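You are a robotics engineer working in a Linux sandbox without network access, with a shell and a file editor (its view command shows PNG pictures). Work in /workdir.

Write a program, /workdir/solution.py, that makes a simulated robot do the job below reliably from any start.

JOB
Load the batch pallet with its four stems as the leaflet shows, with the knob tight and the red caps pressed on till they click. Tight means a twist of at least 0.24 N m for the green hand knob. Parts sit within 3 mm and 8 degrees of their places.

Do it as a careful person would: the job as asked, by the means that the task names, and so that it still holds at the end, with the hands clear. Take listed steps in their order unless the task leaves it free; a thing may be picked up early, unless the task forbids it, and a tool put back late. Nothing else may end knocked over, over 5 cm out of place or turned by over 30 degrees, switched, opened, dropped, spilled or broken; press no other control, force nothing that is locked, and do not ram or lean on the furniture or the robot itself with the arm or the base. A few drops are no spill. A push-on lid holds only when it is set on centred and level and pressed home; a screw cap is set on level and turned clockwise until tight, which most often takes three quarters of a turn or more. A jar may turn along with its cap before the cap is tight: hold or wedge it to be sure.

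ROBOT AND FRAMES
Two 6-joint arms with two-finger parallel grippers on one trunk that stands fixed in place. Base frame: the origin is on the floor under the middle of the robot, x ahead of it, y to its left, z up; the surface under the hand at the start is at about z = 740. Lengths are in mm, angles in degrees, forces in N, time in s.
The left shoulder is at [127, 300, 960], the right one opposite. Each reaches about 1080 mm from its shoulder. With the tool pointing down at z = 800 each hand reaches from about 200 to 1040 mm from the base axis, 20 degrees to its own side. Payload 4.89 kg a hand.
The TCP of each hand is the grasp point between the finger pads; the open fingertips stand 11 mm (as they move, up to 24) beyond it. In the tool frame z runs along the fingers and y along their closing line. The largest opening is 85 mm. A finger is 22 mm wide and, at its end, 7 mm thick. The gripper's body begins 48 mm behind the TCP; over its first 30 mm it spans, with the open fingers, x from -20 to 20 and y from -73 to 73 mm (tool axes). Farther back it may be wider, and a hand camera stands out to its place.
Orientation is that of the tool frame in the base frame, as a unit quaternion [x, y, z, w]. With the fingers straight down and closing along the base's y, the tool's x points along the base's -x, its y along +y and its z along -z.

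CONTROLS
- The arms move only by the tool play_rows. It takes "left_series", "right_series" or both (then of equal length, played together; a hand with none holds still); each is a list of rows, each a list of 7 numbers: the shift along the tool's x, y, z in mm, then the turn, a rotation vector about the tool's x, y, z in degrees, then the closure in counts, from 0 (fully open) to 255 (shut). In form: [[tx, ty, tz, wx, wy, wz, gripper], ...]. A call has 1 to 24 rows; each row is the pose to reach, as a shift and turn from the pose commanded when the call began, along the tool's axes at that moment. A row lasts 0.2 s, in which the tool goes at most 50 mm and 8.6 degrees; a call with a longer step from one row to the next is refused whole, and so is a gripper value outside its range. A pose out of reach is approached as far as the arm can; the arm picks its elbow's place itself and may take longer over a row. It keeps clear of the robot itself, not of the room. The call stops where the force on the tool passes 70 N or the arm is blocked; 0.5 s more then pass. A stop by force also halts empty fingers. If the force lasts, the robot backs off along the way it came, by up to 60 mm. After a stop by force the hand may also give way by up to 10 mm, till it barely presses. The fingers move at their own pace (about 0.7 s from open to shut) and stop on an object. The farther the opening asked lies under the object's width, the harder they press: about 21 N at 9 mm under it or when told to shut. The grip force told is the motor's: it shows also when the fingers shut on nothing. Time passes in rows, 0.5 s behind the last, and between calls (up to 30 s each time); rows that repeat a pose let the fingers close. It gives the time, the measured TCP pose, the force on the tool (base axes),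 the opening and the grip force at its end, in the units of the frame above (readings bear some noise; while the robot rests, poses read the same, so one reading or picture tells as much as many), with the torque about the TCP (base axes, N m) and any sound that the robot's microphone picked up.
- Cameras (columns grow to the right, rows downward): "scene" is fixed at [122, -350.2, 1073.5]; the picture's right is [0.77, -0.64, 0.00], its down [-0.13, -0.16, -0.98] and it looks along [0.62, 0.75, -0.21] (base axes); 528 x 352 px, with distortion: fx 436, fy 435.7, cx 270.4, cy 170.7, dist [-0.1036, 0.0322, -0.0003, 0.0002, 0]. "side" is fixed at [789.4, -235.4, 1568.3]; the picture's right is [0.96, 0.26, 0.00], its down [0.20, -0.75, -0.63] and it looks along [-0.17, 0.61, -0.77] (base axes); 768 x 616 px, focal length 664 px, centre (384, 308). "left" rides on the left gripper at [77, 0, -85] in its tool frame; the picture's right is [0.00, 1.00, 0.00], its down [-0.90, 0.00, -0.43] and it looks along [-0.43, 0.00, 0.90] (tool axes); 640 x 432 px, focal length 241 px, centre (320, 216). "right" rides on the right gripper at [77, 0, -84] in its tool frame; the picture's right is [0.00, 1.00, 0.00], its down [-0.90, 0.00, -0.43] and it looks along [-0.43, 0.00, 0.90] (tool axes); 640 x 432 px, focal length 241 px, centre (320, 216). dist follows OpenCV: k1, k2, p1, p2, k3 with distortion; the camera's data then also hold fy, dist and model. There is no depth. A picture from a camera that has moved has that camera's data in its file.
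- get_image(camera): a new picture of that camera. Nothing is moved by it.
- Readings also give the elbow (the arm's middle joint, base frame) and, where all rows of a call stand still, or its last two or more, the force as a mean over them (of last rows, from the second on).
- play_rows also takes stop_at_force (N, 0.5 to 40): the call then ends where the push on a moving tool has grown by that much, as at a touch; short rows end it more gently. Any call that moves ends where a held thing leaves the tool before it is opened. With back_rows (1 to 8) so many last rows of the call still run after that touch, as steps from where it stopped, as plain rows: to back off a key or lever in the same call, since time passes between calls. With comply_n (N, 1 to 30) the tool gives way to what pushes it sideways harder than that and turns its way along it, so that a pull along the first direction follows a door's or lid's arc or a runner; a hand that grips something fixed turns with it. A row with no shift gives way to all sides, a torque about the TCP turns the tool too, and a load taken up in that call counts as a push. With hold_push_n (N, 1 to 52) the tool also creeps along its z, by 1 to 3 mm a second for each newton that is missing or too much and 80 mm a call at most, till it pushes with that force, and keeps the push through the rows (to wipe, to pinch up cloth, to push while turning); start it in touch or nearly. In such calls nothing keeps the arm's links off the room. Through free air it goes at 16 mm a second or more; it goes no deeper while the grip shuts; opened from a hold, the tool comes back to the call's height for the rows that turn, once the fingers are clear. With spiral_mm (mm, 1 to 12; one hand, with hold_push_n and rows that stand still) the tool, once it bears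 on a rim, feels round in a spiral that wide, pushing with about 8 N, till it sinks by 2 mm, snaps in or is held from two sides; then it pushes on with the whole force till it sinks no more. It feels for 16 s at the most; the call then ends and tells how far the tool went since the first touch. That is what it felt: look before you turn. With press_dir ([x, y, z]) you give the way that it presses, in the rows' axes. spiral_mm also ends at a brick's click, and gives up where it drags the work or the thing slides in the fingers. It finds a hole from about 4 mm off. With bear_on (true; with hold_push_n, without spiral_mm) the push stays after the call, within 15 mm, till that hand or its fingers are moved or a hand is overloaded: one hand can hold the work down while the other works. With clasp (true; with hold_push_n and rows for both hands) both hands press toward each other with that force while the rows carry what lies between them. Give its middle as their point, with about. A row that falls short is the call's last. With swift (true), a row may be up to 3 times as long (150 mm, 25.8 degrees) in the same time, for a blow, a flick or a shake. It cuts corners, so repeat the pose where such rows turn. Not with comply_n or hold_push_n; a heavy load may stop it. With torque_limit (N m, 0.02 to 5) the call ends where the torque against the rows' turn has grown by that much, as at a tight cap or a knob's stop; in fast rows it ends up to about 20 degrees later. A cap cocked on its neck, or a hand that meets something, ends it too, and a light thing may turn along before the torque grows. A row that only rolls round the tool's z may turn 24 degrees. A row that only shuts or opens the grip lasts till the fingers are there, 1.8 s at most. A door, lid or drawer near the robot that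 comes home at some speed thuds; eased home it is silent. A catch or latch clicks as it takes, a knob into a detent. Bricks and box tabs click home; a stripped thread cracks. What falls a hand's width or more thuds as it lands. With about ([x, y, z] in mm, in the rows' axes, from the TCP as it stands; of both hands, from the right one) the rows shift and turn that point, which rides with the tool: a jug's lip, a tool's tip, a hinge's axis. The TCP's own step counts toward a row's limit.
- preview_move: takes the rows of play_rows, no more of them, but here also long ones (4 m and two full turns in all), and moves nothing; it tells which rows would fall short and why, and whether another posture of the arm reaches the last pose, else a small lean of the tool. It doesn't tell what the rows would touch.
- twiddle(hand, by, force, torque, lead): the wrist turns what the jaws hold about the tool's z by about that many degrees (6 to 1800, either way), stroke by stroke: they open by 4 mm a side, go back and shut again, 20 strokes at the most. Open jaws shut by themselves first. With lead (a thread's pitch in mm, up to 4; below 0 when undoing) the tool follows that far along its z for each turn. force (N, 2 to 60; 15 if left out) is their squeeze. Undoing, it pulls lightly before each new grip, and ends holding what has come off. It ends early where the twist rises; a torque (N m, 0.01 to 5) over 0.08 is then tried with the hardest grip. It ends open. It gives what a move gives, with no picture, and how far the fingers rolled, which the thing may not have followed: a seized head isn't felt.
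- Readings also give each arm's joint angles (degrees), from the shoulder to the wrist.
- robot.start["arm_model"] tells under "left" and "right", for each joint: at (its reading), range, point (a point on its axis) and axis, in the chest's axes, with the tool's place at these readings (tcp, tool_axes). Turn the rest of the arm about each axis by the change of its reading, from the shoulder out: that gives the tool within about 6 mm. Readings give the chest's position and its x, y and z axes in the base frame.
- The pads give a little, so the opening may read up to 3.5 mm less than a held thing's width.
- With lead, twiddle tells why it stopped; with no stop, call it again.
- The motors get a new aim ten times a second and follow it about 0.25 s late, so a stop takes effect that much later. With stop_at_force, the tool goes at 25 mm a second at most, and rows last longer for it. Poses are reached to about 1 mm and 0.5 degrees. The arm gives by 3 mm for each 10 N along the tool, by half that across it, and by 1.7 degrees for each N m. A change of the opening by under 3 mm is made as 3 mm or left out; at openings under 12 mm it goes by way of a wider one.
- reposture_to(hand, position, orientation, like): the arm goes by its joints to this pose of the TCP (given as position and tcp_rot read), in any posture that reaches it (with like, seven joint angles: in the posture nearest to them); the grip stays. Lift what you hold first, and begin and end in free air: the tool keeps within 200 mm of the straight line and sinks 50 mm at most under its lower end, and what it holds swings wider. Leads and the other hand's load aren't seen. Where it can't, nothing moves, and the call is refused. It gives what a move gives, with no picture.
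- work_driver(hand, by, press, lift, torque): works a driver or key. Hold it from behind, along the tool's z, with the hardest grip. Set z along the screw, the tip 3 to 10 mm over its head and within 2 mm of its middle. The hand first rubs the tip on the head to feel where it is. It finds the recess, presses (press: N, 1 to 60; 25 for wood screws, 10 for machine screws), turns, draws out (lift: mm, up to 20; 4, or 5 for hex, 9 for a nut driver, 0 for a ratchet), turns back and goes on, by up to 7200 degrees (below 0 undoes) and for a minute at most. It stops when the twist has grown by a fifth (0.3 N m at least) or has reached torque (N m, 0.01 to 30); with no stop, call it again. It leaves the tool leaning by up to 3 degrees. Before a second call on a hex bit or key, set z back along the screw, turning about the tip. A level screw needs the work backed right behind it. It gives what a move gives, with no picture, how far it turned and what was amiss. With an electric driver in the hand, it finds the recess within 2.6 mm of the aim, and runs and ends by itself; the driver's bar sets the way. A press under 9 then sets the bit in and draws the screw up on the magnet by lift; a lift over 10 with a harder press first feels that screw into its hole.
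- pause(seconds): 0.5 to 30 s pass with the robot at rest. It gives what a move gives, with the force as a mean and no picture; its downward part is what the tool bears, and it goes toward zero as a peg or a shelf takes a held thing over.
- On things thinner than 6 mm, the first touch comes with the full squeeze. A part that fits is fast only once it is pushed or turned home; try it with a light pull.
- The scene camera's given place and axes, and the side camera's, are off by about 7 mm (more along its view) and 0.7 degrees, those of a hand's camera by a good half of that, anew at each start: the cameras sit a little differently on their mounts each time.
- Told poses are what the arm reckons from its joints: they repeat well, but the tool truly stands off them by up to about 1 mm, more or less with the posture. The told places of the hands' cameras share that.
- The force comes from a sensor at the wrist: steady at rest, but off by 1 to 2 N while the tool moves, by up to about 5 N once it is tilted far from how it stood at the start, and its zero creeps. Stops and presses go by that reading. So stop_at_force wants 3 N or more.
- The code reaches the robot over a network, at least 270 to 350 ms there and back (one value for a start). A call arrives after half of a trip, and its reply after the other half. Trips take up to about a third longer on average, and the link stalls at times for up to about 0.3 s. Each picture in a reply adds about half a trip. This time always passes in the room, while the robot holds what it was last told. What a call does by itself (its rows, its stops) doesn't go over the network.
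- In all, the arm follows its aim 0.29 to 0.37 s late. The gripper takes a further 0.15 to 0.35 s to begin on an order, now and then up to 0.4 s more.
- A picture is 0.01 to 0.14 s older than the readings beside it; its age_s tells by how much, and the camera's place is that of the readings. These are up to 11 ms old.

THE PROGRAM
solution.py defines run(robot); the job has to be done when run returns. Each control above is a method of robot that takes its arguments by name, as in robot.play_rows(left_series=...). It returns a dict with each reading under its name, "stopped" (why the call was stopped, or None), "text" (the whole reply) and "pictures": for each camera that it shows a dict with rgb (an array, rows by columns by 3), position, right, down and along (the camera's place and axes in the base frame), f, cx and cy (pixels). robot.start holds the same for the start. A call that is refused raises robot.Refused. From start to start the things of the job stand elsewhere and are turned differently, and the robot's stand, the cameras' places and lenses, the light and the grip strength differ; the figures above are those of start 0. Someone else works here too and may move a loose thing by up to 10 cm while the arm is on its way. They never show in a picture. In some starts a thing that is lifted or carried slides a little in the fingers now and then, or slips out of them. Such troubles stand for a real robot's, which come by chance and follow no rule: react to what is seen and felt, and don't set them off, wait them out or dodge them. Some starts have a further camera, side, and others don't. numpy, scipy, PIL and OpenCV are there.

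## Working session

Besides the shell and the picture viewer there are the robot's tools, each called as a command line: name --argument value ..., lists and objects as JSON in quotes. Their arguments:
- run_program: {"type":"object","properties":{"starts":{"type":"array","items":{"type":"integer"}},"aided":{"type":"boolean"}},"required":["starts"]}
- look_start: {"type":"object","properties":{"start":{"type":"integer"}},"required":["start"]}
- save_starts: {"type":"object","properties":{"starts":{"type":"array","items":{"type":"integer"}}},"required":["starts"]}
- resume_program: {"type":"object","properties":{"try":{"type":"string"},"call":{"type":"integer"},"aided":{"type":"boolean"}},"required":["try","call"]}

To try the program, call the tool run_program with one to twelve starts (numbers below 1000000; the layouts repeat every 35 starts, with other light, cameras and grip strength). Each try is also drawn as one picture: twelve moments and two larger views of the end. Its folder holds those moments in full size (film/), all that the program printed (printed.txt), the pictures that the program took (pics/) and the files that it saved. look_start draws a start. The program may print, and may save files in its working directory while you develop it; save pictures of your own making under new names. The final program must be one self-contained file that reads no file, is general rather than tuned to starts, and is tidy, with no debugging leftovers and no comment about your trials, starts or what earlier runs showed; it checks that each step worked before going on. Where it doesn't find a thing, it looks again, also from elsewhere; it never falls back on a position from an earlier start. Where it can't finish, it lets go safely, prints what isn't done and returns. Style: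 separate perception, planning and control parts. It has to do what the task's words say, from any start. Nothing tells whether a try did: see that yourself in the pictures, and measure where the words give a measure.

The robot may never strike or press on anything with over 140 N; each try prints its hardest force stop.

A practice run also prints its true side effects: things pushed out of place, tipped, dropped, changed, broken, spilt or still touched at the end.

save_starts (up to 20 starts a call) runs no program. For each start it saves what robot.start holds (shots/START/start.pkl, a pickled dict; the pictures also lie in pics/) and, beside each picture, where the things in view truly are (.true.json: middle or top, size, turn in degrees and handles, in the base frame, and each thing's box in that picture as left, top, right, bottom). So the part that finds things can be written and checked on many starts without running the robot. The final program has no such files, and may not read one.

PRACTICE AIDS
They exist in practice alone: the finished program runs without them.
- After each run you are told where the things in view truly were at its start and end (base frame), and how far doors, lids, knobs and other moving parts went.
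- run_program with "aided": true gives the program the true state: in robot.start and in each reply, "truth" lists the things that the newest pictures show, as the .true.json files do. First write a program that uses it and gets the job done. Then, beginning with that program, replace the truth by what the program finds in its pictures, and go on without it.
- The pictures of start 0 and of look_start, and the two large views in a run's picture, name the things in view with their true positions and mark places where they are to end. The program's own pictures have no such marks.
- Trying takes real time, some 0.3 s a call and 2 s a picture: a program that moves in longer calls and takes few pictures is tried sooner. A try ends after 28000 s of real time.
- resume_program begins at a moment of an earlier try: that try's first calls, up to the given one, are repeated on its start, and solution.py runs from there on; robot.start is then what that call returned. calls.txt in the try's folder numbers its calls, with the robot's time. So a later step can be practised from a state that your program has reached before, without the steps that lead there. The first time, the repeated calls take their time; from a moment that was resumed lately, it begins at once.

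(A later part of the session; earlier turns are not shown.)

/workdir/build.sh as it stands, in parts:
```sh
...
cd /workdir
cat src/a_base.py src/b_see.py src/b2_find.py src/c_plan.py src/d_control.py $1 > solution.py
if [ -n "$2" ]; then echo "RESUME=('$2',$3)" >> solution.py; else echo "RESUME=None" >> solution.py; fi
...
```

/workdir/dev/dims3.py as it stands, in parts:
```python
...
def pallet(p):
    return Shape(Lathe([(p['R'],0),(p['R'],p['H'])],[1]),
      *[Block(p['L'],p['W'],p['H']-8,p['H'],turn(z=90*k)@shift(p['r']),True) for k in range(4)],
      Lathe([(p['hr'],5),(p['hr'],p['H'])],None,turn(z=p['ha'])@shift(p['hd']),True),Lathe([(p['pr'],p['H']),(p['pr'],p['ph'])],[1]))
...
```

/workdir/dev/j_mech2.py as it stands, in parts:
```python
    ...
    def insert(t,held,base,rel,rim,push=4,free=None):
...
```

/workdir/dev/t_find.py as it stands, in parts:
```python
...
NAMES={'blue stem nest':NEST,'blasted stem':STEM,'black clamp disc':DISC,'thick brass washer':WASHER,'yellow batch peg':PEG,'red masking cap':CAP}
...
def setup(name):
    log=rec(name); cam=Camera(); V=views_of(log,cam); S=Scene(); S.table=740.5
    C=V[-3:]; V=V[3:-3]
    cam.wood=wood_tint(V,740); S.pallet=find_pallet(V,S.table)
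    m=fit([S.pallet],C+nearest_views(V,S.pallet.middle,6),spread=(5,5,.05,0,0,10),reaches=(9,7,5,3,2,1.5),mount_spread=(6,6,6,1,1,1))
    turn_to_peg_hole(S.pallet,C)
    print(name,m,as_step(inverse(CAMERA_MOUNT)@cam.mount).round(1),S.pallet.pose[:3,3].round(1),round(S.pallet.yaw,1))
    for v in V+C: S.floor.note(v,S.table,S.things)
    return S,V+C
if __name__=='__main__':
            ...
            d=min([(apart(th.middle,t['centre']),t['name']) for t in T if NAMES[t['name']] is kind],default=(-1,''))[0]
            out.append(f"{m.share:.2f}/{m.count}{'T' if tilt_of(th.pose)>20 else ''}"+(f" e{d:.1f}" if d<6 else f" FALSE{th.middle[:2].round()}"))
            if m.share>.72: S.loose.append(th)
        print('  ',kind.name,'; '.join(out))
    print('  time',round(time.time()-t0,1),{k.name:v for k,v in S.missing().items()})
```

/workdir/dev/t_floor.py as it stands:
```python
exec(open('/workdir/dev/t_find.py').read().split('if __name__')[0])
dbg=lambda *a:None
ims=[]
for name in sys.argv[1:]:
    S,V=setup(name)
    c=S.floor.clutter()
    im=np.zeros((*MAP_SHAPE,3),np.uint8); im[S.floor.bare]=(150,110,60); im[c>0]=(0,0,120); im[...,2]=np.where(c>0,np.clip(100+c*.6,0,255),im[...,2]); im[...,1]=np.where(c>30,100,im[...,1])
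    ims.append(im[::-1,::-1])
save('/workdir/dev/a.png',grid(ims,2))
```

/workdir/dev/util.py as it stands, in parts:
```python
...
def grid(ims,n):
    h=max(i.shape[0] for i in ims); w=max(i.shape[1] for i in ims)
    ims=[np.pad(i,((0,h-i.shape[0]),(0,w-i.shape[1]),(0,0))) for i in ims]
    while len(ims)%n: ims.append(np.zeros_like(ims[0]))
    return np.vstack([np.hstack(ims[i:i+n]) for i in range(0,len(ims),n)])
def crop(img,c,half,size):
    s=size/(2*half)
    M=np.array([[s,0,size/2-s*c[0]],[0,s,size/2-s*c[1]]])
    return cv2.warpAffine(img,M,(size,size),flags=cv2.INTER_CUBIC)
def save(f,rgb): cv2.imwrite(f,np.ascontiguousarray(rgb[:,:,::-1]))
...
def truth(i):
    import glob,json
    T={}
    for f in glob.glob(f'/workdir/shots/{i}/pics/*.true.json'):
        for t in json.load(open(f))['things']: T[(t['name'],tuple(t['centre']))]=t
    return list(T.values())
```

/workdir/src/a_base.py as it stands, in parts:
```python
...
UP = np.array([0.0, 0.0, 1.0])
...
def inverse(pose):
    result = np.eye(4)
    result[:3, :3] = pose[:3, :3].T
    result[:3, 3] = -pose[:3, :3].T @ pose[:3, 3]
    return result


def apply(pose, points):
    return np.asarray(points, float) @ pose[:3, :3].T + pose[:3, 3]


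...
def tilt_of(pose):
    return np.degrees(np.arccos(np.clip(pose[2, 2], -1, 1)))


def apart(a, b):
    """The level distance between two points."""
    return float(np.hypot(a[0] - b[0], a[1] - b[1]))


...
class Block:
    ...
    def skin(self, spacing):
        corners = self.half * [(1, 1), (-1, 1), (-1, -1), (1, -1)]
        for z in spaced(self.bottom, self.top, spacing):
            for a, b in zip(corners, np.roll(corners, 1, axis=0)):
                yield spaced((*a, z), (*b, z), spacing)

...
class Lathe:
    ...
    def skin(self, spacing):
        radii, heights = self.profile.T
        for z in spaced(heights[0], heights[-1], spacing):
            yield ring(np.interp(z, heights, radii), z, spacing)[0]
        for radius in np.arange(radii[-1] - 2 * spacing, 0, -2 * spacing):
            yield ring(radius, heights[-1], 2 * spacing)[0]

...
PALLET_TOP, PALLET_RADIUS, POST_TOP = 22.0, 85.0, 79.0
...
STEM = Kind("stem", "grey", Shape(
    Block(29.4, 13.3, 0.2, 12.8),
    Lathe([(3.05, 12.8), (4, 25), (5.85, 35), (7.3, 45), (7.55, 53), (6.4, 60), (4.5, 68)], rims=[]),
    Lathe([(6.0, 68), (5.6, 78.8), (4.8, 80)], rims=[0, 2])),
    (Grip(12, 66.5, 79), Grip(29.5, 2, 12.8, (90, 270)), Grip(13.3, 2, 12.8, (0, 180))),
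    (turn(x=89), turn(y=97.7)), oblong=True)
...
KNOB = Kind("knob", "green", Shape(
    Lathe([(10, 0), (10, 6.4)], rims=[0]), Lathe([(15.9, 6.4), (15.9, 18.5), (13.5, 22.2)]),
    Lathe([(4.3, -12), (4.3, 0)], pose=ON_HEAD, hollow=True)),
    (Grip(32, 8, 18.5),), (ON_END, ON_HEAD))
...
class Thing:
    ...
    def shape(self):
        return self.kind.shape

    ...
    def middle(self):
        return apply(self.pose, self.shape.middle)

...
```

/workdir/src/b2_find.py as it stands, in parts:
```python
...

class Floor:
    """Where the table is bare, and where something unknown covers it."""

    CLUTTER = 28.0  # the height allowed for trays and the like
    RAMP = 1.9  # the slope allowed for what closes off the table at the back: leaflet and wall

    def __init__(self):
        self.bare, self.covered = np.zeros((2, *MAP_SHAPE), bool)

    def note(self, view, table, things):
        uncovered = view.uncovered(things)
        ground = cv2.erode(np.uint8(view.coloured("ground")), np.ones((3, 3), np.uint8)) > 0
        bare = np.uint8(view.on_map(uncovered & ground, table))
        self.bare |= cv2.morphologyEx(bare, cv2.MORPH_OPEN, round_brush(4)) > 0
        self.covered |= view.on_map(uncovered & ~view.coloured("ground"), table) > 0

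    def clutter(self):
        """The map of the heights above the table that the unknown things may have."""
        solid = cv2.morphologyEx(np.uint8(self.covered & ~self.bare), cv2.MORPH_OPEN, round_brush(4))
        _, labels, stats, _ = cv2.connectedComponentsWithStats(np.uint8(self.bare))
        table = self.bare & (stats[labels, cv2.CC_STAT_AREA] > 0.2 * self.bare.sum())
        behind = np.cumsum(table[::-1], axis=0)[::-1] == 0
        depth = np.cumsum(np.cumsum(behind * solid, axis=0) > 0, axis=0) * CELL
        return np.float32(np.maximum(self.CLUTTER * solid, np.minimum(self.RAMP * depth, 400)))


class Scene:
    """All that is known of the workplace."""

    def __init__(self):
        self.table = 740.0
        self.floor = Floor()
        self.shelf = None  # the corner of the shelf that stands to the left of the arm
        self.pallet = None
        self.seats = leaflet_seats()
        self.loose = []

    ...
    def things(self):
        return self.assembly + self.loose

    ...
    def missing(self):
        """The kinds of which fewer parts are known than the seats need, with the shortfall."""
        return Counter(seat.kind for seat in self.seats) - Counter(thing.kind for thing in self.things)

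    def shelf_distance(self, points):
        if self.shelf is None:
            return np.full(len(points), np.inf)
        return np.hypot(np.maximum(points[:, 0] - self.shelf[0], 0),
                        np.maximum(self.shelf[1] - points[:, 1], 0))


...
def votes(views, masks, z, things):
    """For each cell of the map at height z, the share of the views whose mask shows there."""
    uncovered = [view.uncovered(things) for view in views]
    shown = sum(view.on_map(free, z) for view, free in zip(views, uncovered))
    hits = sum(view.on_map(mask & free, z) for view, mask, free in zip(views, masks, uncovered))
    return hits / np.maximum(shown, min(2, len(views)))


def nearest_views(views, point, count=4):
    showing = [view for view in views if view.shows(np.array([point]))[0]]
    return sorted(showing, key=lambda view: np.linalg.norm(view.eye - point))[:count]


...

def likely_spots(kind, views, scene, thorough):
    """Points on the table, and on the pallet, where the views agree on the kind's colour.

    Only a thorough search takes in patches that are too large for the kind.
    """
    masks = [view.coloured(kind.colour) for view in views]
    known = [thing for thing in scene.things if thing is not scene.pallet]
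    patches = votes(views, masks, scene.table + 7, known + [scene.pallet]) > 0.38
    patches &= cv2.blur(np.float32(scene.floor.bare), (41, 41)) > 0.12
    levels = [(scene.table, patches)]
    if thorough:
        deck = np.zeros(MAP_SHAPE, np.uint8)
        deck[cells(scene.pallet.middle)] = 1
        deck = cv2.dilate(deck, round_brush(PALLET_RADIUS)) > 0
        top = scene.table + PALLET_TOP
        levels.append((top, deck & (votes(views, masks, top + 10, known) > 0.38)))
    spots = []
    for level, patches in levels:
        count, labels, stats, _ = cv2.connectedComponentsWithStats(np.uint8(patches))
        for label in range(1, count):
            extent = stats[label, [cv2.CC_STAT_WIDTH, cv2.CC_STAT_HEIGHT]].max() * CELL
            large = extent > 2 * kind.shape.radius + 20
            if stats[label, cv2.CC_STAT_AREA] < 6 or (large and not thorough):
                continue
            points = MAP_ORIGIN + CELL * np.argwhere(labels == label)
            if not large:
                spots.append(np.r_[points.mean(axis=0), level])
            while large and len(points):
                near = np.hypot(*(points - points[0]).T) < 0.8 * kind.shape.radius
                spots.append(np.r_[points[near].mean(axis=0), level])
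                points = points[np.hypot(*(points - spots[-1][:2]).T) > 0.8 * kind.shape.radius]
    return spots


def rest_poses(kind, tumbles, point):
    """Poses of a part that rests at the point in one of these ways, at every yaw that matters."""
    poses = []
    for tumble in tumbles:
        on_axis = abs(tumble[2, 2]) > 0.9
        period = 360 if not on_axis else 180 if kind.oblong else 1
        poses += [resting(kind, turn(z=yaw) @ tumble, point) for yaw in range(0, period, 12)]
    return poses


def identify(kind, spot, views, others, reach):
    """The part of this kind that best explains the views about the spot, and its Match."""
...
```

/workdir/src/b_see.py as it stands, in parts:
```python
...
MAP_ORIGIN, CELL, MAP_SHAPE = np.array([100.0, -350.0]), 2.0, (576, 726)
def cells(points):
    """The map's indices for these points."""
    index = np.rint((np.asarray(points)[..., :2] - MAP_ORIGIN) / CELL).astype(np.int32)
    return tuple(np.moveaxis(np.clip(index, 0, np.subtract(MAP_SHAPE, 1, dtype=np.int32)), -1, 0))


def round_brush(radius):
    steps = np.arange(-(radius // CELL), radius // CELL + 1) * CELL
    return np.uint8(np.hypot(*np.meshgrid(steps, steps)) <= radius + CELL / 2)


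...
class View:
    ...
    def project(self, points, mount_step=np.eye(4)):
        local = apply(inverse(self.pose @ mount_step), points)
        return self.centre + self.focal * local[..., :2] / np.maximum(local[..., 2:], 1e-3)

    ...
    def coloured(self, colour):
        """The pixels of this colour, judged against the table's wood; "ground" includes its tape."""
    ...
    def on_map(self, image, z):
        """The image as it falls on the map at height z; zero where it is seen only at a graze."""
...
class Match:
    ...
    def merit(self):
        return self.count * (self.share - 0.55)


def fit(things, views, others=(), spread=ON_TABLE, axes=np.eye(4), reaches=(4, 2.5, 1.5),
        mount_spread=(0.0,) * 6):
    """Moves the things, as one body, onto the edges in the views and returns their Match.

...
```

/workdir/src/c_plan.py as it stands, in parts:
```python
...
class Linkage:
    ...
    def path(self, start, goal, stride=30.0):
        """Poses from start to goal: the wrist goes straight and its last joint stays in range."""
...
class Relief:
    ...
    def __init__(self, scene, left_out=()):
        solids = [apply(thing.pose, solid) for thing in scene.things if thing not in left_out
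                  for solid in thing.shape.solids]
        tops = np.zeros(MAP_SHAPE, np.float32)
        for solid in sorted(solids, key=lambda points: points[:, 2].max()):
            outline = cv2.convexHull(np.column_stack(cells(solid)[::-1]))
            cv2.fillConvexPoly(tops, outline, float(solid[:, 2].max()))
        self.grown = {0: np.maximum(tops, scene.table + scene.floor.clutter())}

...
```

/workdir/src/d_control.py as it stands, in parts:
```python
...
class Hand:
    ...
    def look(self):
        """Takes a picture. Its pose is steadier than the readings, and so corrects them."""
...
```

View /workdir/dev/a.png

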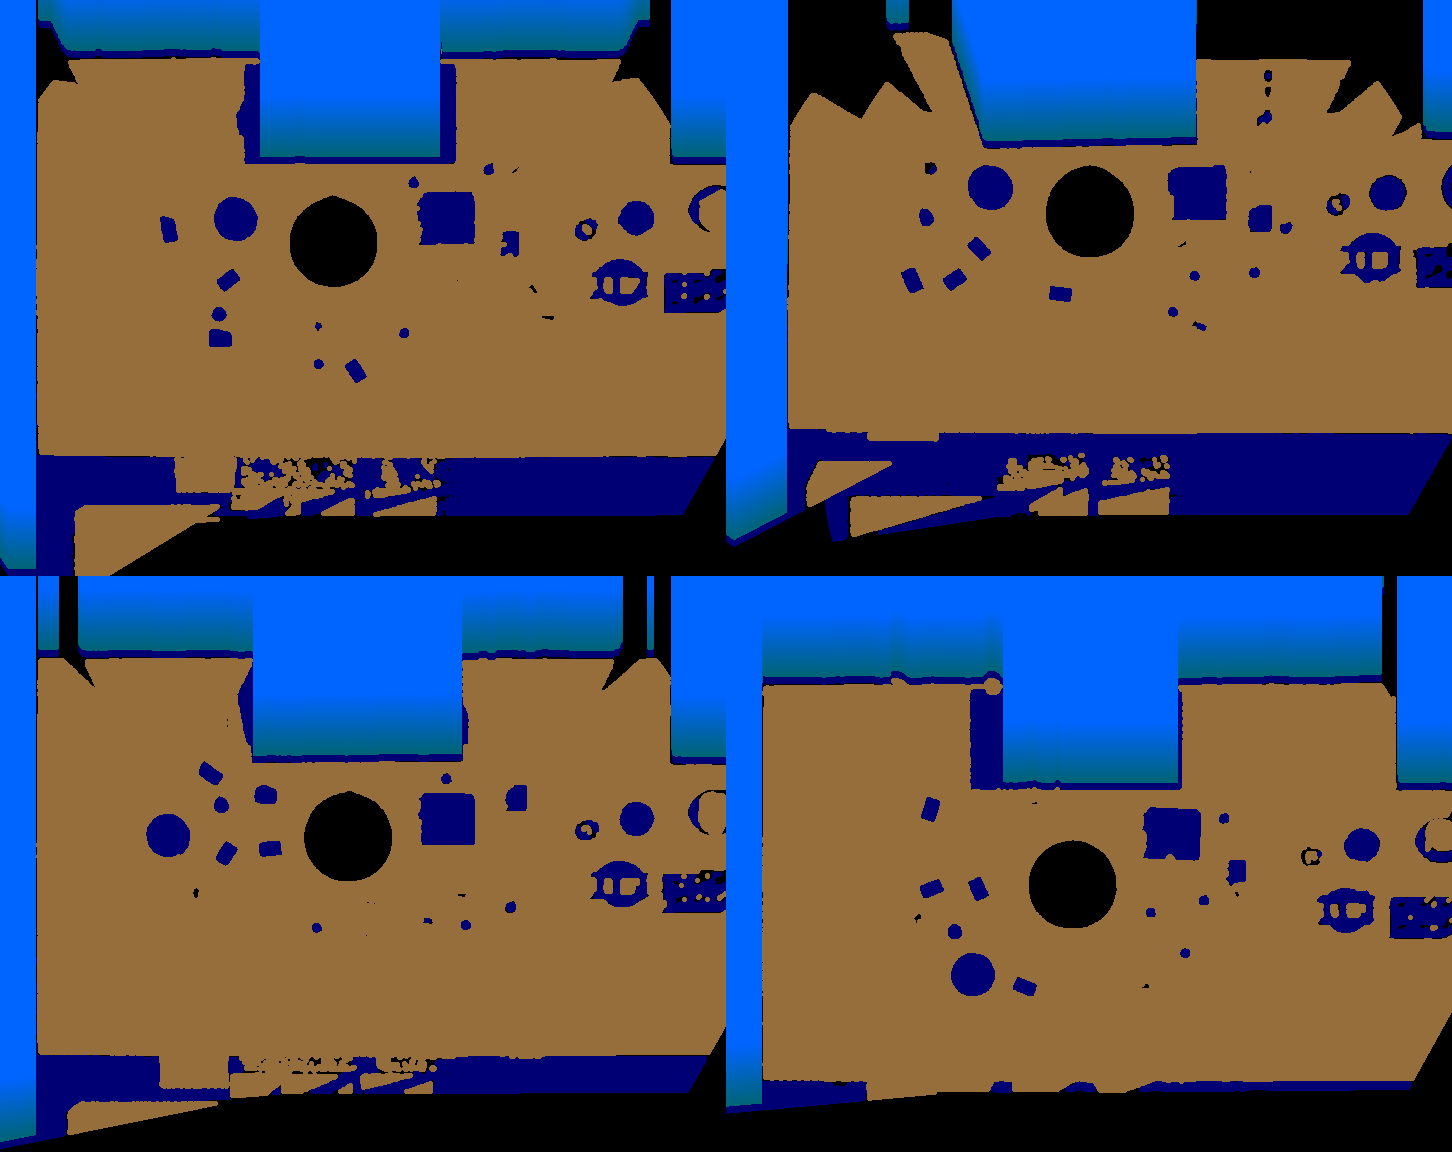

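```bash
cd /workdir; python3 - <<'E'
s=open('src/b2_find.py').read()
old=s[s.index("    def clutter(self):"):s.index("class Scene:")]
new='''    def layout(self):
        """Two maps: the open part of the table, and the heights that unknown things may have."""
        solid = cv2.morphologyEx(np.uint8(self.covered & ~self.bare), cv2.MORPH_OPEN, round_brush(4))
        _, labels, stats, _ = cv2.connectedComponentsWithStats(np.uint8(self.bare))
        wood = self.bare & (stats[labels, cv2.CC_STAT_AREA] > 0.2 * self.bare.sum())
        before, behind = np.cumsum(wood, axis=0) == 0, np.cumsum(wood[::-1], axis=0)[::-1] == 0
        far = np.cumsum(wood, axis=0) > 0.5 * wood.sum(axis=0)
        _, labels = cv2.connectedComponents(solid * (far | behind))
        backdrop = np.isin(labels, labels[behind & (solid > 0)])
        depth = np.cumsum(np.cumsum(backdrop, axis=0) > 0, axis=0) * CELL
        top = cv2.erode(np.uint8(~before & (depth == 0)), round_brush(6)) > 0
        return top, np.float32(np.maximum(self.CLUTTER * solid, np.minimum(self.RAMP * depth, 400)))


'''
s=s.replace(old,new)
old=s[s.index("class Floor:"):s.index("    def layout(self):")]
new='''class Floor:
    """Where the table is bare, and where something unknown covers it."""

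    CLUTTER = 28.0  # the height allowed for trays and the like
    RAMP = 1.9  # the slope allowed for what closes off the table at the back: leaflet and wall

    def __init__(self, views=(), table=0.0, things=()):
        self.bare, self.covered = np.zeros((2, *MAP_SHAPE), bool)
        for view in views:
            uncovered, ground = view.uncovered(things), view.coloured("ground")
            inner = cv2.erode(np.uint8(ground), np.ones((3, 3), np.uint8)) > 0
            bare = np.uint8(view.on_map(uncovered & inner, table))
            self.bare |= cv2.morphologyEx(bare, cv2.MORPH_OPEN, round_brush(4)) > 0
            self.covered |= view.on_map(uncovered & ~ground, table) > 0
        self.open, self.heights = self.layout()

'''
s=s.replace(old,new)
s=s.replace("self.table = 740.0","self.table = 740.5")
old=s[s.index("def likely_spots("):s.index("def rest_poses(")]
new='''def likely_spots(kind, views, scene, thorough):
    """Points on the table where the views agree on the kind's colour, the larger patches first.

    Only a thorough search takes in the pallet's top, and patches that are too large for the kind.
    """
    masks = [view.coloured(kind.colour) for view in views]
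    patches = scene.floor.open & (votes(views, masks, scene.table + 7, scene.things) > 0.38)
    levels = [(scene.table, patches)]
    if thorough:
        deck = np.zeros(MAP_SHAPE, np.uint8)
        deck[cells(scene.pallet.middle)] = 1
        deck, top = cv2.dilate(deck, round_brush(PALLET_RADIUS)) > 0, scene.table + PALLET_TOP
        levels.append((top, deck & (votes(views, masks, top + 10, scene.things[1:]) > 0.38)))
    least = 0.12 * np.prod(np.ptp(kind.shape.skin[:, :2], axis=0)) / CELL ** 2
    spots = []
    for level, patches in levels:
        _, labels, stats, _ = cv2.connectedComponentsWithStats(np.uint8(patches))
        for label in 1 + np.argsort(-stats[1:, cv2.CC_STAT_AREA]):
            extent = stats[label, [cv2.CC_STAT_WIDTH, cv2.CC_STAT_HEIGHT]].max() * CELL
            large = extent > 2 * kind.shape.radius + 20
            if stats[label, cv2.CC_STAT_AREA] < least or (large and not thorough):
                continue
            points = MAP_ORIGIN + CELL * np.argwhere(labels == label)
            if not large:
                spots.append(np.r_[points.mean(axis=0), level])
            while large and len(points):
                near = np.hypot(*(points - points[0]).T) < 0.8 * kind.shape.radius
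                spots.append(np.r_[points[near].mean(axis=0), level])
                points = points[np.hypot(*(points - spots[-1][:2]).T) > 0.8 * kind.shape.radius]
    return [spot for spot in spots if spot[1] > STATION_EDGE]


'''
s=s.replace(old,new)
s=s.replace('''class Floor:''','''STATION_EDGE = -150.0  # to the right of this lies the neighbour's work


class Floor:''',1)
open('src/b2_find.py','w').write(s)
s=open('src/c_plan.py').read()
s=s.replace("scene.floor.clutter()","scene.floor.heights")
open('src/c_plan.py','w').write(s)
s=open('dev/t_find.py').read()
s=s.replace("    for v in V+C: S.floor.note(v,S.table,S.things)\n","    S.floor=Floor(V+C,S.table,S.things)\n")
s=s.replace('''out.append(f"{m.share:.2f}/{m.count}{'T' if tilt_of(th.pose)>20 else ''}"+(f" e{d:.1f}" if d<6 else f" FALSE{th.middle[:2].round()}"))''','''out.append((f"{m.share:.2f}/{m.count}{'T' if tilt_of(th.pose)>20 else ''}"+("" if d<2.5 else f" e{d:.1f}" if d<6 else f" F{th.middle[:2].round()}")) if d<6 or m.share>.5 else '.')''')
s=s.replace("print('  ',kind.name,'; '.join(out))","print(' |',kind.name,' '.join(out),end='')")
open('dev/t_find.py','w').write(s)
s=open('dev/t_floor.py').read()
s=s.replace("S.floor.clutter()","S.floor.heights").replace("    ims.append","    im[...,0][~S.floor.open]=0\n    ims.append")
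open('dev/t_floor.py','w').write(s)
E
(python3 dev/t_find.py 015_start0 015_start3 016_start4 016_start16 016_start34 016_start8 > /tmp/o1 2>&1 &  python3 dev/t_find.py 016_start10 016_start13 016_start27 016_start32 016_start23 016_start15 > /tmp/o2 2>&1; wait); cat /tmp/o1 /tmp/o2 | sed 's/Match.*count=[0-9]*)//'
```

```text
015_start0  [-0.7 -1.1  1.8  0.1 -0.1 -0.2] [764.9 433.9 740.5] -21.0
 | disc 0.91/654 . | nest 0.98/302 0.97/291 0.98/385 0.96/347 | cap 0.98/98 1.00/98 0.98/127 0.88/112 | knob 0.91/241 | peg 0.55/164T F[798. -74.] . 0.87/159 | washer 0.92/221 | stem . . . . . . 0.91/335 0.94/288 0.89/313 . 0.94/289 . . . . . . . . . . .  time 31.9 {}
015_start3  [ 0.5 -0.3 -8.8  0.1  0.3 -0.1] [748.2 419.6 740.5] -104.9
 | disc 0.92/605 . . . | nest 0.97/302 0.96/391 0.97/339 0.99/327 | cap 0.99/94 0.97/127 0.98/125 0.99/106 | knob 0.92/292 | peg 0.52/154T F[792. -70.] . 0.89/181 | washer 0.92/196 | stem . . . . 0.86/314 0.93/310 0.94/266 0.92/350 . . . . . . . . . . . . . . . .  time 37.2 {}
016_start4  [-0.6  6.1 -3.5  0.2  0.4  0.1] [823.5 372.8 740.5] -72.6
 | disc 0.94/604 | nest 0.95/259 0.94/323 0.97/337 0.99/395 | cap 0.98/103 0.97/100 0.99/123 1.00/90 | knob 0.92/175 | peg 0.53/139T F[ 847. -127.] 0.94/140 . | washer 0.99/140 | stem . 0.56/249 0.92/361 0.89/370 0.95/310 . 0.53/219T F[ 707. -165.] . .  time 15.8 {'stem': 1}
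016_start16  [  2.3   4.1 -10.5   0.    0.    0. ] [727.9 404.4 740.5] -73.6
 | disc 0.92/542 . . | nest 1.00/283 0.97/361 0.97/358 0.99/347 | cap 0.97/97 0.99/105 0.95/132 0.99/84 | knob 0.87/264 | peg . 0.82/181T . . | washer 0.95/166 . | stem . . 0.90/351 0.86/391 0.82/411 0.91/277 . . . . 0.55/212T F[ 607. -116.] . . . . . . . .  time 31.4 {}
016_start34  [ 0.1 -1.5  5.   0.2  0.2 -0.6] [633.7 407.7 740.5] 175.1
 | disc 0.91/614 | nest 0.96/345 0.96/290 0.98/375 0.94/332 | cap 0.98/116 0.96/138 0.98/116 0.99/125 | knob 0.89/283 | peg . . 0.93/171 | washer 0.90/199 | stem 0.72/313T . . . 0.51/53T F[202. 456.] 0.53/80T F[202. 283.] . 0.81/431 0.90/374 0.91/217 . . . 0.56/209T F[ 603. -113.] . . . . .  time 22.4 {'stem': 1}
016_start8  [-1.4 -0.9  2.3 -0.2  0.2 -0.1] [619.  442.8 740.5] 167.5
 | disc 0.91/642 | nest 0.98/331 0.97/371 0.99/339 0.97/355 | cap 0.93/123 0.97/123 0.94/121 0.98/117 | knob 0.86/155 | peg . 0.89/183 . | washer 0.91/209 | stem . . . 0.88/394 0.85/327 0.88/338 0.85/381 . . . . . . . . .  time 24.9 {}
016_start10  [-2.3  1.5 -3.4  0.1 -0.   0.4] [602.9 492.7 740.5] 1.6
 | disc 0.93/506 | nest 0.91/273 0.88/356 0.96/391 0.97/382 | cap 0.93/128 1.00/124 0.99/117 0.98/84 | knob 0.88/303 | peg . . 0.89/150 0.52/105T F[ 546. -138.] . | washer 0.93/201 . . | stem . . . . . . 0.89/359 0.87/348 0.91/387 0.91/313 . . . . .  time 27.3 {}
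016_start13  [ 2.7 -1.3  3.8  0.3 -0.5 -0. ] [693.6 340.7 740.5] 167.1
 | disc 0.77/572 | nest 0.97/292 0.90/352 0.90/382 0.89/338 | cap 0.87/108 0.91/115 0.92/124 0.88/91 | knob 0.81/278 | peg 0.50/140T F[ 844. -127.] 0.97/115 . | washer 0.89/170 | stem . 0.78/366 0.81/303 . 0.80/310 0.71/216 0.52/131T F[379. 638.] . . . . . . .  time 27.9 {'stem': 1}
016_start27  [ 0.3 -1.7 -5.1  0.   0.   0.1] [617.2 410.5 740.5] -65.4
 | disc 0.83/563 | nest 0.93/367 0.96/335 0.94/386 0.99/343 | cap 0.93/123 0.93/137 0.96/100 0.92/88 | knob 0.83/294 | peg . 0.92/181 . | washer 0.90/204 | stem . . 0.91/304 0.90/352 0.91/181 0.89/267 . . 0.52/202T F[ 508. -116.] . . . . . . .  time 24.3 {}
016_start32  [ 2.1 -2.1 -4.8  0.1  0.3 -0.1] [645.1 371.8 740.5] -153.8
 | disc 0.79/554 e2.6 . | nest 0.93/320 0.97/357 0.96/378 0.78/257 | cap 0.79/145T e2.6 0.96/98 0.96/109 0.86/108 | knob 0.86/244 | peg . . | washer 0.88/196 | stem . . . . . 0.84/389 0.85/363 0.83/368 0.86/283 . . . . . 0.51/196T F[ 797. -116.]  time 26.0 {'peg': 1}
016_start23  [-2.8  3.3  0.   0.  -0.1  0.1] [630.5 412.9 740.5] 115.0
 | disc 0.91/582 | nest 0.96/364 0.97/313 0.99/166 0.99/367 | cap 0.94/124 0.97/106 0.92/131 0.95/110 . | knob 0.89/204 | peg . . . | washer 0.94/186 . | stem . . . 0.90/268 0.90/322 0.84/355 0.90/394 . . . . . .  time 19.3 {'peg': 1}
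016_start15  [-0.9  0.1  0.7  0.3 -0.1 -0.2] [534.6 464.9 740.5] 139.0
 | disc 0.88/609 | nest 0.96/302 0.96/398 0.97/396 0.97/257 | cap 0.98/129 0.99/130 0.98/114 0.97/124 | knob 0.86/292 | peg . . 0.95/177 | washer 0.91/201 | stem . . . 0.85/373 0.83/299 0.86/350 0.92/266 . . . . . . . .  time 16.2 {}
```

```bash
cd /workdir; cat dev/j_mech2.py; grep -h "" runs/009_start24/log.txt | cut -c1-170 | sed -n '1,16p'; python3 - <<'E'
import pickle
log=pickle.load(open('/workdir/runs/009_start24/rec.pkl','rb'))
seen=set()
for n,k,r in log:
    if isinstance(r,tuple): print(r); continue
    key=(n,str(r.get('stopped'))[:25],tuple(sorted(x for x in k if 'series' not in x)),tuple(r.keys()))
    if key[:3] in seen: continue
    seen.add(key[:3]); print(key[:3],[x for x in r.keys() if not x.startswith(('left_','right_','chest'))], r.get('heard'))
E
```

```text
KIND={'pallet':'pallet','nest':'nest','stem':'stem','disc':'disc','washer':'washer','peg':'peg','cap':'cap'}
def truth_things(tr):
    return [Thing(KIND[t['name'].split()[-1]],placed(*t['centre'][:2],740,t['yaw'])) for t in tr if t['name'].split()[-1] in KIND]
def extra(r):
    return [l for l in r['text'].split('\n') if not l.startswith(('left_','right_','chest','clock','left joints allow','stops so'))]
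def viewpoint(point,yaw,height,angle=12,lean=(0,0)):
    R=tool_pose((0,0,0),yaw,lean)
    return shift(*(point-apply(R,(77-height*np.tan(np.radians(angle)),0,height-85))))@R
GRIP={'nest':(24,10.5),'stem':(12,66.5),'disc':(30,8),'washer':(24,1.5),'knob':(32,8),'cap':(17,4),'peg':(18,22)}
def green(p):
    im=cv2.GaussianBlur(np.float32(p['rgb']),(0,0),1)
    g=(im[...,1]-np.maximum(im[...,0],im[...,2]))/(im[...,1]+25)
    ys,xs=np.mgrid[:g.shape[0],:g.shape[1]]
    ray=((xs-p['cx'])/p['f'])[...,None]*p['right']+((ys-p['cy'])/p['f'])[...,None]*p['down']+p['along']
    P=p['position']+ray*((755-p['position'][2])/ray[...,2:])
    ok=(P[...,0]>300)&(P[...,0]<1000)&(P[...,1]>0)&(P[...,1]<950)&(ray[...,2]<0)
    m=(g*ok>0.6*(g*ok).max()).astype(np.uint8); n,lab,st,c=cv2.connectedComponentsWithStats(m)
    k=1+st[1:,4].argmax(); return P[lab==k].mean(0),(g*ok).max()
def run(robot):
    R=Hand(robot,'right'); L=Hand(robot,'left')
    R.move(tool_pose((430,-400,1100)))
    things=truth_things(robot.start['truth'])
    pal=[t for t in things if t.kind=='pallet'][0]
    c=apply(pal.pose,(0,0,22)); V=[]
    for yaw,lean in ((-80,(0,0)),(0,(0,-25)),(0,(0,0)),(80,(0,0))):
        L.move(viewpoint(c,yaw,205,18,lean)); V.append(L.look())
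    s=fit(pal,V,spread=(5,5,1.5,0,0,10),reaches=(9,7,5,3,2,1.5),mount_spread=(4,4,4,1,1,1))
    dbg('calib',s,as_step(inverse(CAMERA_MOUNT)@L.mount.pose),pal.pose[:3,3],pal.yaw)
    P,q=green(robot.start['pictures']['scene']); dbg('green',P,q)
    L.move(viewpoint(P,10,260,20)); P,q=green(robot.get_image(camera='left')['pictures']['left']); dbg('green',P,q)
    things.append(Thing('knob',placed(*P)))
    Z=pal.pose[2,3]
    for t in things: t.pose[2,3]=Z
    def up(z=900):
        p=L.aim.copy(); p[2,3]=z; L.move(p)
    def pick(t,yaw):
        w,tipz=GRIP[t.kind]
        L.closure=0
        vp=viewpoint(t.middle,yaw,165 if t.kind=='stem' else 150,22)
        p=vp.copy(); p[2,3]=900; L.move(p,vp); v=L.look()
        s=fit(t,[v],things,reaches=(9,7,5,3,2,1.5),spread=ON_TABLE if t.kind in('nest','stem') else (5,5,0,0,0,0)); dbg('see',t.kind,s,t.pose[:3,3],t.yaw)
        if t.kind=='nest': yaw=t.yaw+180*round((yaw-t.yaw)/180)
        g=tool_pose((*t.pose[:2,3],Z+tipz+fingertip(w)),yaw)
        L.open_to(w+18)
        L.move(shift(z=vp[2,3]-g[2,3])@g,g,stride=20)
        r=L.open_to(0); dbg('grip',L.gap,r['left_gripper_force'],L.force,extra(r))
        v=L.look(); held=inverse(v.tool)@t.pose
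        held[1,3]=0
        up(); return held
    def inhand(t,held,v):
        u=Thing(t.kind,v.tool@held); s=fit(u,[v],spread=(2,.3,.5,.5,4,3 if t.kind in('nest','stem') else 0),axes=v.tool)
        new=inverse(v.tool)@u.pose
        dbg('inhand',s,as_step(inverse(held)@new)); return new
    def peck(g,rim,seat,push):
        """g: tool pose at seat; rim: height of rim above seat"""
        L.move(shift(z=rim+2)@g,stride=10)
        t0=L.reply['clock']; f0=L.force
        r=L.play([shift(z=z)@g for z in spaced(rim+2,-2,1.2)[1:]],stop_at_force=push)
        d=(L.pose-g)[:3,3]
        dbg('peck',r['clock']-t0,'off',d,L.force-f0,r['left_ft_torque'],L.gap,extra(r))
        return d[2]<rim-4
    def insert(t,held,base,rel,rim,push=4,free=None):
        def goal():
            if free is None: return base.pose@rel@inverse(held)
            p=base.pose@rel; R0=tool_pose((0,0,0),pal.yaw+free)
            k=p@turn(z=wrapped(yaw_and_lean(R0)[0]-yaw_and_lean(p@inverse(held))[0])); return k@inverse(held)
        if free is None and abs(wrapped(yaw_and_lean(goal())[0]-10))>90: rel=rel@turn(z=180)
        g=goal()
        p=g.copy(); p[2,3]=max(900,g[2,3]+rim+45); up(p[2,3]); L.move(p,shift(z=rim+15)@g)
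        v=L.look(); t.pose=v.tool@held; old=pal.pose
        s=fit(pal,[v],things,spread=(2,2,.3,0,0,3)); dbg('pallet',s,as_step(inverse(old)@pal.pose))
        if base is not pal:
            old=base.pose; s=fit(base,[v],things,spread=(1,1,.2,0,0,2 if base.kind=='nest' else 0),reaches=(3,2,1.5)); dbg('base',s,as_step(inverse(old)@base.pose))
        held=inhand(t,held,v)
        g=goal()
        for dx,dy in [(0,0),(.8,0),(-.8,0),(0,.8),(0,-.8),(.8,.8),(-.8,.8),(-.8,-.8),(.8,-.8),(1.6,0),(-1.6,0),(0,1.6),(0,-1.6)]:
            if dx or dy: dbg('retry',dx,dy); L.move(shift(z=rim+2-(L.aim-g)[2,3])@L.aim)
            if peck(g@shift(dx,dy),rim,0,push): break
        t.pose=L.pose@held
        return g
    def release(t,z=45,opening=12):
        L.open_to(GRIP[t.kind][0]+opening); p=shift(z=z)@L.aim; L.move(p); L.closure=0; L.play([L.aim]); v=L.look()
        s=fit(t,[v],things,spread=(1,1,3,1,1,3 if t.kind in('nest','stem') else 0),reaches=(3,2,1.5)); dbg('after',t.kind,s,as_step(inverse(pal.pose)@t.pose)); up()
    of=lambda k:[t for t in things if t.kind==k]
    for k,t in enumerate(of('nest')):
        held=pick(t,10+wrapped(t.yaw-10,180)); insert(t,held,pal,POCKETS[k]@shift(z=-8),8); release(t)
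    for n,t in zip(of('nest'),of('stem')):
        n.pose=placed(*n.pose[:2,3],Z+14,n.yaw)
        held=pick(t,10+wrapped(t.yaw-10,180)); insert(t,held,n,shift(z=11),11); release(t,25)
    diag=wrapped(45+pal.yaw-10,90)+10-pal.yaw
    t=of('disc')[0]; held=pick(t,10); insert(t,held,pal,shift(z=38),41,free=diag); release(t,70,8)
    t=of('washer')[0]; held=pick(t,10); insert(t,held,pal,shift(z=58),21,free=diag); release(t,50,8)
    t=of('knob')[0]; held=pick(t,10)
    g=tool_pose((0,0,0),pal.yaw+diag); g=shift(*(apply(pal.pose,(0,0,79))-apply(g@held,(0,0,0))))@g
    p=shift(z=60)@g; up(p[2,3]); L.move(p,shift(z=12)@g); v=L.look(); inhand(t,held,v)
    L.move(shift(z=2)@g)
    r=L.play([shift(z=z)@g for z in spaced(2,-14,1.2)[1:]],stop_at_force=4); dbg('knob down',(L.pose-g)[:3,3],L.force,extra(r))
    L.look()
    for k in range(4):
        r=L.note(robot.twiddle(hand='left',by=720,force=20,torque=0.3,lead=1.25)); dbg('twiddle',r['clock'],(L.pose-g)[:3,3],yaw_and_lean(L.pose),L.gap,L.force,r['left_ft_torque'],r['stopped'],extra(r))
        v=L.look(); old=pal.pose;s=fit(pal,[v],things,spread=(2,2,.3,0,0,10)); dbg('pallet',s,as_step(inverse(old)@pal.pose))
        if r['stopped'] or 'twist' in r['text']: break
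    t.pose=L.pose@held; L.closure=255*(1-L.gap/85); release(t,50,10)
    for s_,t in zip(of('stem'),of('cap')):
        held=pick(t,10); rad=bearing(s_.pose[:3,3]-pal.pose[:3,3])
        g=insert(t,held,s_,shift(z=68),12,push=28,free=wrapped(rad-10,180)+10-pal.yaw); release(t,30,8)
    t=of('peg')[0]; held=pick(t,10); insert(t,held,pal,PEG_HOLE@shift(z=-15),15,free=wrapped(45+pal.yaw-10,180)+10-pal.yaw); release(t,90,6)
    L.move(viewpoint(c,0,260,25)); L.look()
[9] calib 0.93 [-0.06 -1.8  -5.19  0.32  0.3  -0.21] [547.38 413.2  740.51] 31.61
[9] green [501.13 565.71 755.  ] 0.34066454
[11] green [493.76 568.77 755.  ] 0.3568834
[13] see nest 1.0 [599.18 721.11 740.51] 141.47
[16] grip 24.3 41.9 [ 0.1 -0.1  0.8] []
[21] pallet 0.96 [ 0.14 -0.3   0.19  0.    0.    0.02]
[21] inhand 0.9 [-0.31  0.05 -0.14 -0.13  0.32  0.11]
[23] peck 2.9 off [-0.09  0.38 -0.44] [0.  0.1 0.4] [0.0, -0.02, 0.0] 23.9 ["stopped in row 10 (left hand): the force on the tool changed by as much as was asked; the com
[27] after nest 0.98 [ 5.5010e+01  7.0000e-02  1.4090e+01 -7.7000e-01 -1.5000e-01  1.7965e+02]
[30] see nest 1.0 [578.29 604.19 740.51] 74.71
[33] grip 23.9 42.0 [0.1 0.  0.5] []
[38] pallet 0.95 [-0.11  0.28 -0.1   0.    0.   -0.08]
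[38] inhand 0.9 [ 0.2  -0.31  0.16  0.13  0.77  0.32]
[40] peck 3.0 off [-0.11  0.29  0.19] [ 0.1 -0.2  0.6] [-0.01, 0.03, 0.0] 23.9 ["stopped in row 10 (left hand): the force on the tool changed by as much as was asked; the
[44] after nest 0.96 [  0.19  55.56  14.57   0.46   0.24 -89.93]
[47] see nest 1.0 [659.92 803.64 740.51] -36.76
('start', 'None', ()) ['stopped', 'text', 'clock', 'truth', 'pictures', 'arm_model'] None
('play_rows', 'None', ()) ['stopped', 'text', 'clock', "right joints allow a turn about the tool's z of", 'truth', 'pictures'] None
('get_image', 'None', ('camera',)) ['stopped', 'text', 'taken', 'truth', 'pictures'] None
('play_rows', 'stopped in row 10 (left h', ('stop_at_force',)) ['stopped', 'text', 'clock', "left joints allow a turn about the tool's z of", 'stopped in row 10 (left hand)', 'truth', 'pictures'] None
('play_rows', 'None', ('stop_at_force',)) ['stopped', 'text', 'clock', "left joints allow a turn about the tool's z of", 'truth', 'pictures'] None
('play_rows', 'stopped in row 13 (left h', ('stop_at_force',)) ['stopped', 'text', 'clock', "left joints allow a turn about the tool's z of", 'stopped in row 13 (left hand)', 'truth', 'pictures'] None
('play_rows', 'stopped in row 22 (left h', ('stop_at_force',)) ['stopped', 'text', 'clock', "left joints allow a turn about the tool's z of", 'stopped in row 22 (left hand)', 'truth', 'pictures'] None
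('play_rows', 'stopped in row 21 (left h', ('stop_at_force',)) ['stopped', 'text', 'clock', "left joints allow a turn about the tool's z of", 'stopped in row 21 (left hand)', 'truth', 'pictures'] None
('play_rows', 'stopped in row 8 (left ha', ('stop_at_force',)) ['stopped', 'text', 'clock', "left joints allow a turn about the tool's z of", 'stopped in row 8 (left hand)', 'truth', 'pictures'] None
('twiddle', 'None', ('by', 'force', 'hand', 'lead', 'torque')) ['stopped', 'text', 'clock', 'fingers rolled', 'strokes', 'truth', 'pictures'] None
('twiddle', 'the twist at the wrist ro', ('by', 'force', 'hand', 'lead', 'torque')) ['stopped', 'text', 'clock', 'fingers rolled', 'strokes', 'truth', 'pictures'] None
('play_rows', 'stopped in row 16 (left h', ('stop_at_force',)) ['stopped', 'text', 'clock', "left joints allow a turn about the tool's z of", 'stopped in row 16 (left hand)', 'truth', 'pictures'] None
```

```bash
cd /workdir; python3 - <<'E'
s=open('src/b2_find.py').read()
s=s.replace('''    patches = scene.floor.open & (votes(views, masks, scene.table + 7, scene.things) > 0.38)
    levels = [(scene.table, patches)]
''','''    patches = np.uint8(votes(views, masks, scene.table + 7, scene.things) > 0.38)
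    tape = cv2.morphologyEx(patches, cv2.MORPH_OPEN, np.ones((round(150 / CELL), 1), np.uint8))
    levels = [(scene.table, scene.floor.open & (patches > cv2.dilate(tape, round_brush(2))))]
''')
s+='''

def find_parts(scene, views, thorough=False):
    """Adds the missing parts that the views show for sure; returns points worth a closer look."""
    doubts = []
    for kind in sorted(scene.missing(), key=lambda kind: (kind is STEM, -kind.shape.radius)):
        unsure = []
        for spot in likely_spots(kind, views, scene, thorough):
            near = nearest_views(views, spot + 10 * UP)
            if near and scene.missing()[kind]:
                thing, match = identify(kind, spot, near, scene.things, 10)
                if match.sure and not scene.crowds(thing):
                    scene.loose.append(thing)
                elif match.share > 0.45:
                    unsure.append((match.merit, thing.middle))
        unsure.sort(key=lambda doubt: -doubt[0])
        doubts += [point for _, point in unsure[:2 * scene.missing()[kind]]]
    return doubts
'''
s=s.replace('''    def shelf_distance(self''','''    def crowds(self, thing):
        """Tells whether the thing would take up room that a known one has."""
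        skin = apply(thing.pose, thing.shape.skin)
        return any(np.mean(other.shape.depth(apply(inverse(other.pose), skin)) > -1) > 0.3
                   for other in self.things if other is not thing)

    def shelf_distance(self''')
open('src/b2_find.py','w').write(s)
s=open('src/b_see.py').read()
s=s.replace('''        return self.count * (self.share - 0.55)
''','''        return self.count * (self.share - 0.55)

    @property
    def sure(self):
        return self.share > 0.7 and self.merit > 20
''')
open('src/b_see.py','w').write(s)
E
cat > dev/t_find2.py <<'E'
exec(open('/workdir/dev/t_find.py').read().split('if __name__')[0])
import os
for name in sys.argv[1:]:
    dbg=lambda *a:None
    S,V=setup(name); T=[t for t in truth(int(name.split('start')[1])%35) if t['name'] in NAMES]
    t0=time.time(); D=find_parts(S,V)
    bad=[(th.kind.name,th.middle.round(),round(tilt_of(th.pose))) for th in S.loose if th.kind is not KNOB and (tilt_of(th.pose)>20 or min(apart(th.middle,t['centre']) for t in T if NAMES[t['name']] is th.kind)>2.5)]
    print('  time',round(time.time()-t0,1),{k.name:v for k,v in S.missing().items()},[d.round() for d in D],bad)
    F=Floor(V,S.table,S.things)
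    pickle.dump((S.pallet.pose,[(t.kind.name,t.pose) for t in S.loose],F.bare,F.covered),open(f'/tmp/scene_{name[4:]}.pkl','wb'))
E
(python3 dev/t_find2.py 015_start0 015_start3 016_start4 016_start16 016_start34 016_start8 > /tmp/o1 2>&1 &  python3 dev/t_find2.py 016_start10 016_start13 016_start27 016_start32 016_start23 016_start15 > /tmp/o2 2>&1; wait); cat /tmp/o1 /tmp/o2 | sed 's/Match.*//' | tr -d '\n' | sed 's/01[56]_/\n/g'; echo; python3 - <<'E'
import sys; sys.path.insert(0,'/workdir/dev')
from util import *
for i in (0,4,8,32): print([t for t in truth(i) if not any(k in t['name'] for k in ('nest','blasted','disc','washer','peg','cap'))])
E
```

```text
start0   time 14.3 {} [] []
start3   time 13.7 {} [] []
start4   time 16.5 {'stem': 1} [array([1001.,   25.,  780.]), array([ 707., -165.,  748.])] []
start16   time 10.7 {} [] [('peg', array([853., 111., 749.]), 90)]
start34   time 15.7 {} [] [('stem', array([633., 107., 751.]), 98)]
start8   time 11.8 {} [] []
start10   time 17.3 {} [] []
start13   time 13.1 {} [] []
start27   time 12.0 {} [] []
start32   time 15.0 {'peg': 1} [array([893., -76., 749.])] [('disc', array([894., 593., 750.]), 0), ('cap', array([965.,  62., 749.]), 180)]
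start23   time 12.3 {} [] []
start15   time 11.7 {} [] []
[{'name': 'round batch pallet', 'centre': [765.0, 433.0, 780.0], 'size': [169.0, 169.0, 79.0], 'yaw': -21.0, 'tilt': 0, 'foot_top_z': [740.0, 819.0], 'box': [201, 224, 301, 309]}]
[{'name': 'round batch pallet', 'centre': [823.0, 373.0, 780.0], 'size': [169.0, 169.0, 79.0], 'yaw': -73.0, 'tilt': 0, 'foot_top_z': [740.0, 819.0], 'box': [269, 258, 344, 320]}]
[{'name': 'round batch pallet', 'centre': [620.0, 443.0, 780.0], 'size': [169.0, 169.0, 79.0], 'yaw': 167.0, 'tilt': 0, 'foot_top_z': [740.0, 819.0], 'box': [246, 220, 331, 295]}]
[{'name': 'round batch pallet', 'centre': [645.0, 373.0, 780.0], 'size': [169.0, 169.0, 79.0], 'yaw': -154.0, 'tilt': 0, 'foot_top_z': [740.0, 819.0], 'box': [195, 120, 293, 216]}]
```

```bash
cd /workdir; cat > /tmp/v.py <<'E'
exec(open('/workdir/dev/t_find.py').read().split('if __name__')[0])
dbg=lambda *a:None
S,V=setup('016_start32'); p=np.array([802,45,755.])
vs=nearest_views(V,p,6); ims=[]
for v in vs: ims.append(crop(v.rgb,v.project(p),50,200))
for v in vs: ims.append(crop(np.uint8(255*np.dstack([v.coloured('yellow'),v.coloured('ground'),v.coloured('grey')])),v.project(p),50,200))
m=[v.coloured('yellow') for v in V]
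r,c=cells(p)
for z in (0,7,15,25,32,35):
    q=votes(V,m,S.table+z,S.things)[r-25:r+25,c-25:c+25]; ims.append(cv2.resize(np.uint8(255*np.dstack([q,q,q>.38])),(200,200),interpolation=0))
save('/workdir/dev/a.png',grid(ims,6))
E
python3 /tmp/v.py
```

```text
016_start32 Match(share=0.8673803437399491, count=3272) [ 2.1 -2.1 -4.8  0.1  0.3 -0.1] [645.1 371.8 740.5] -153.8
```

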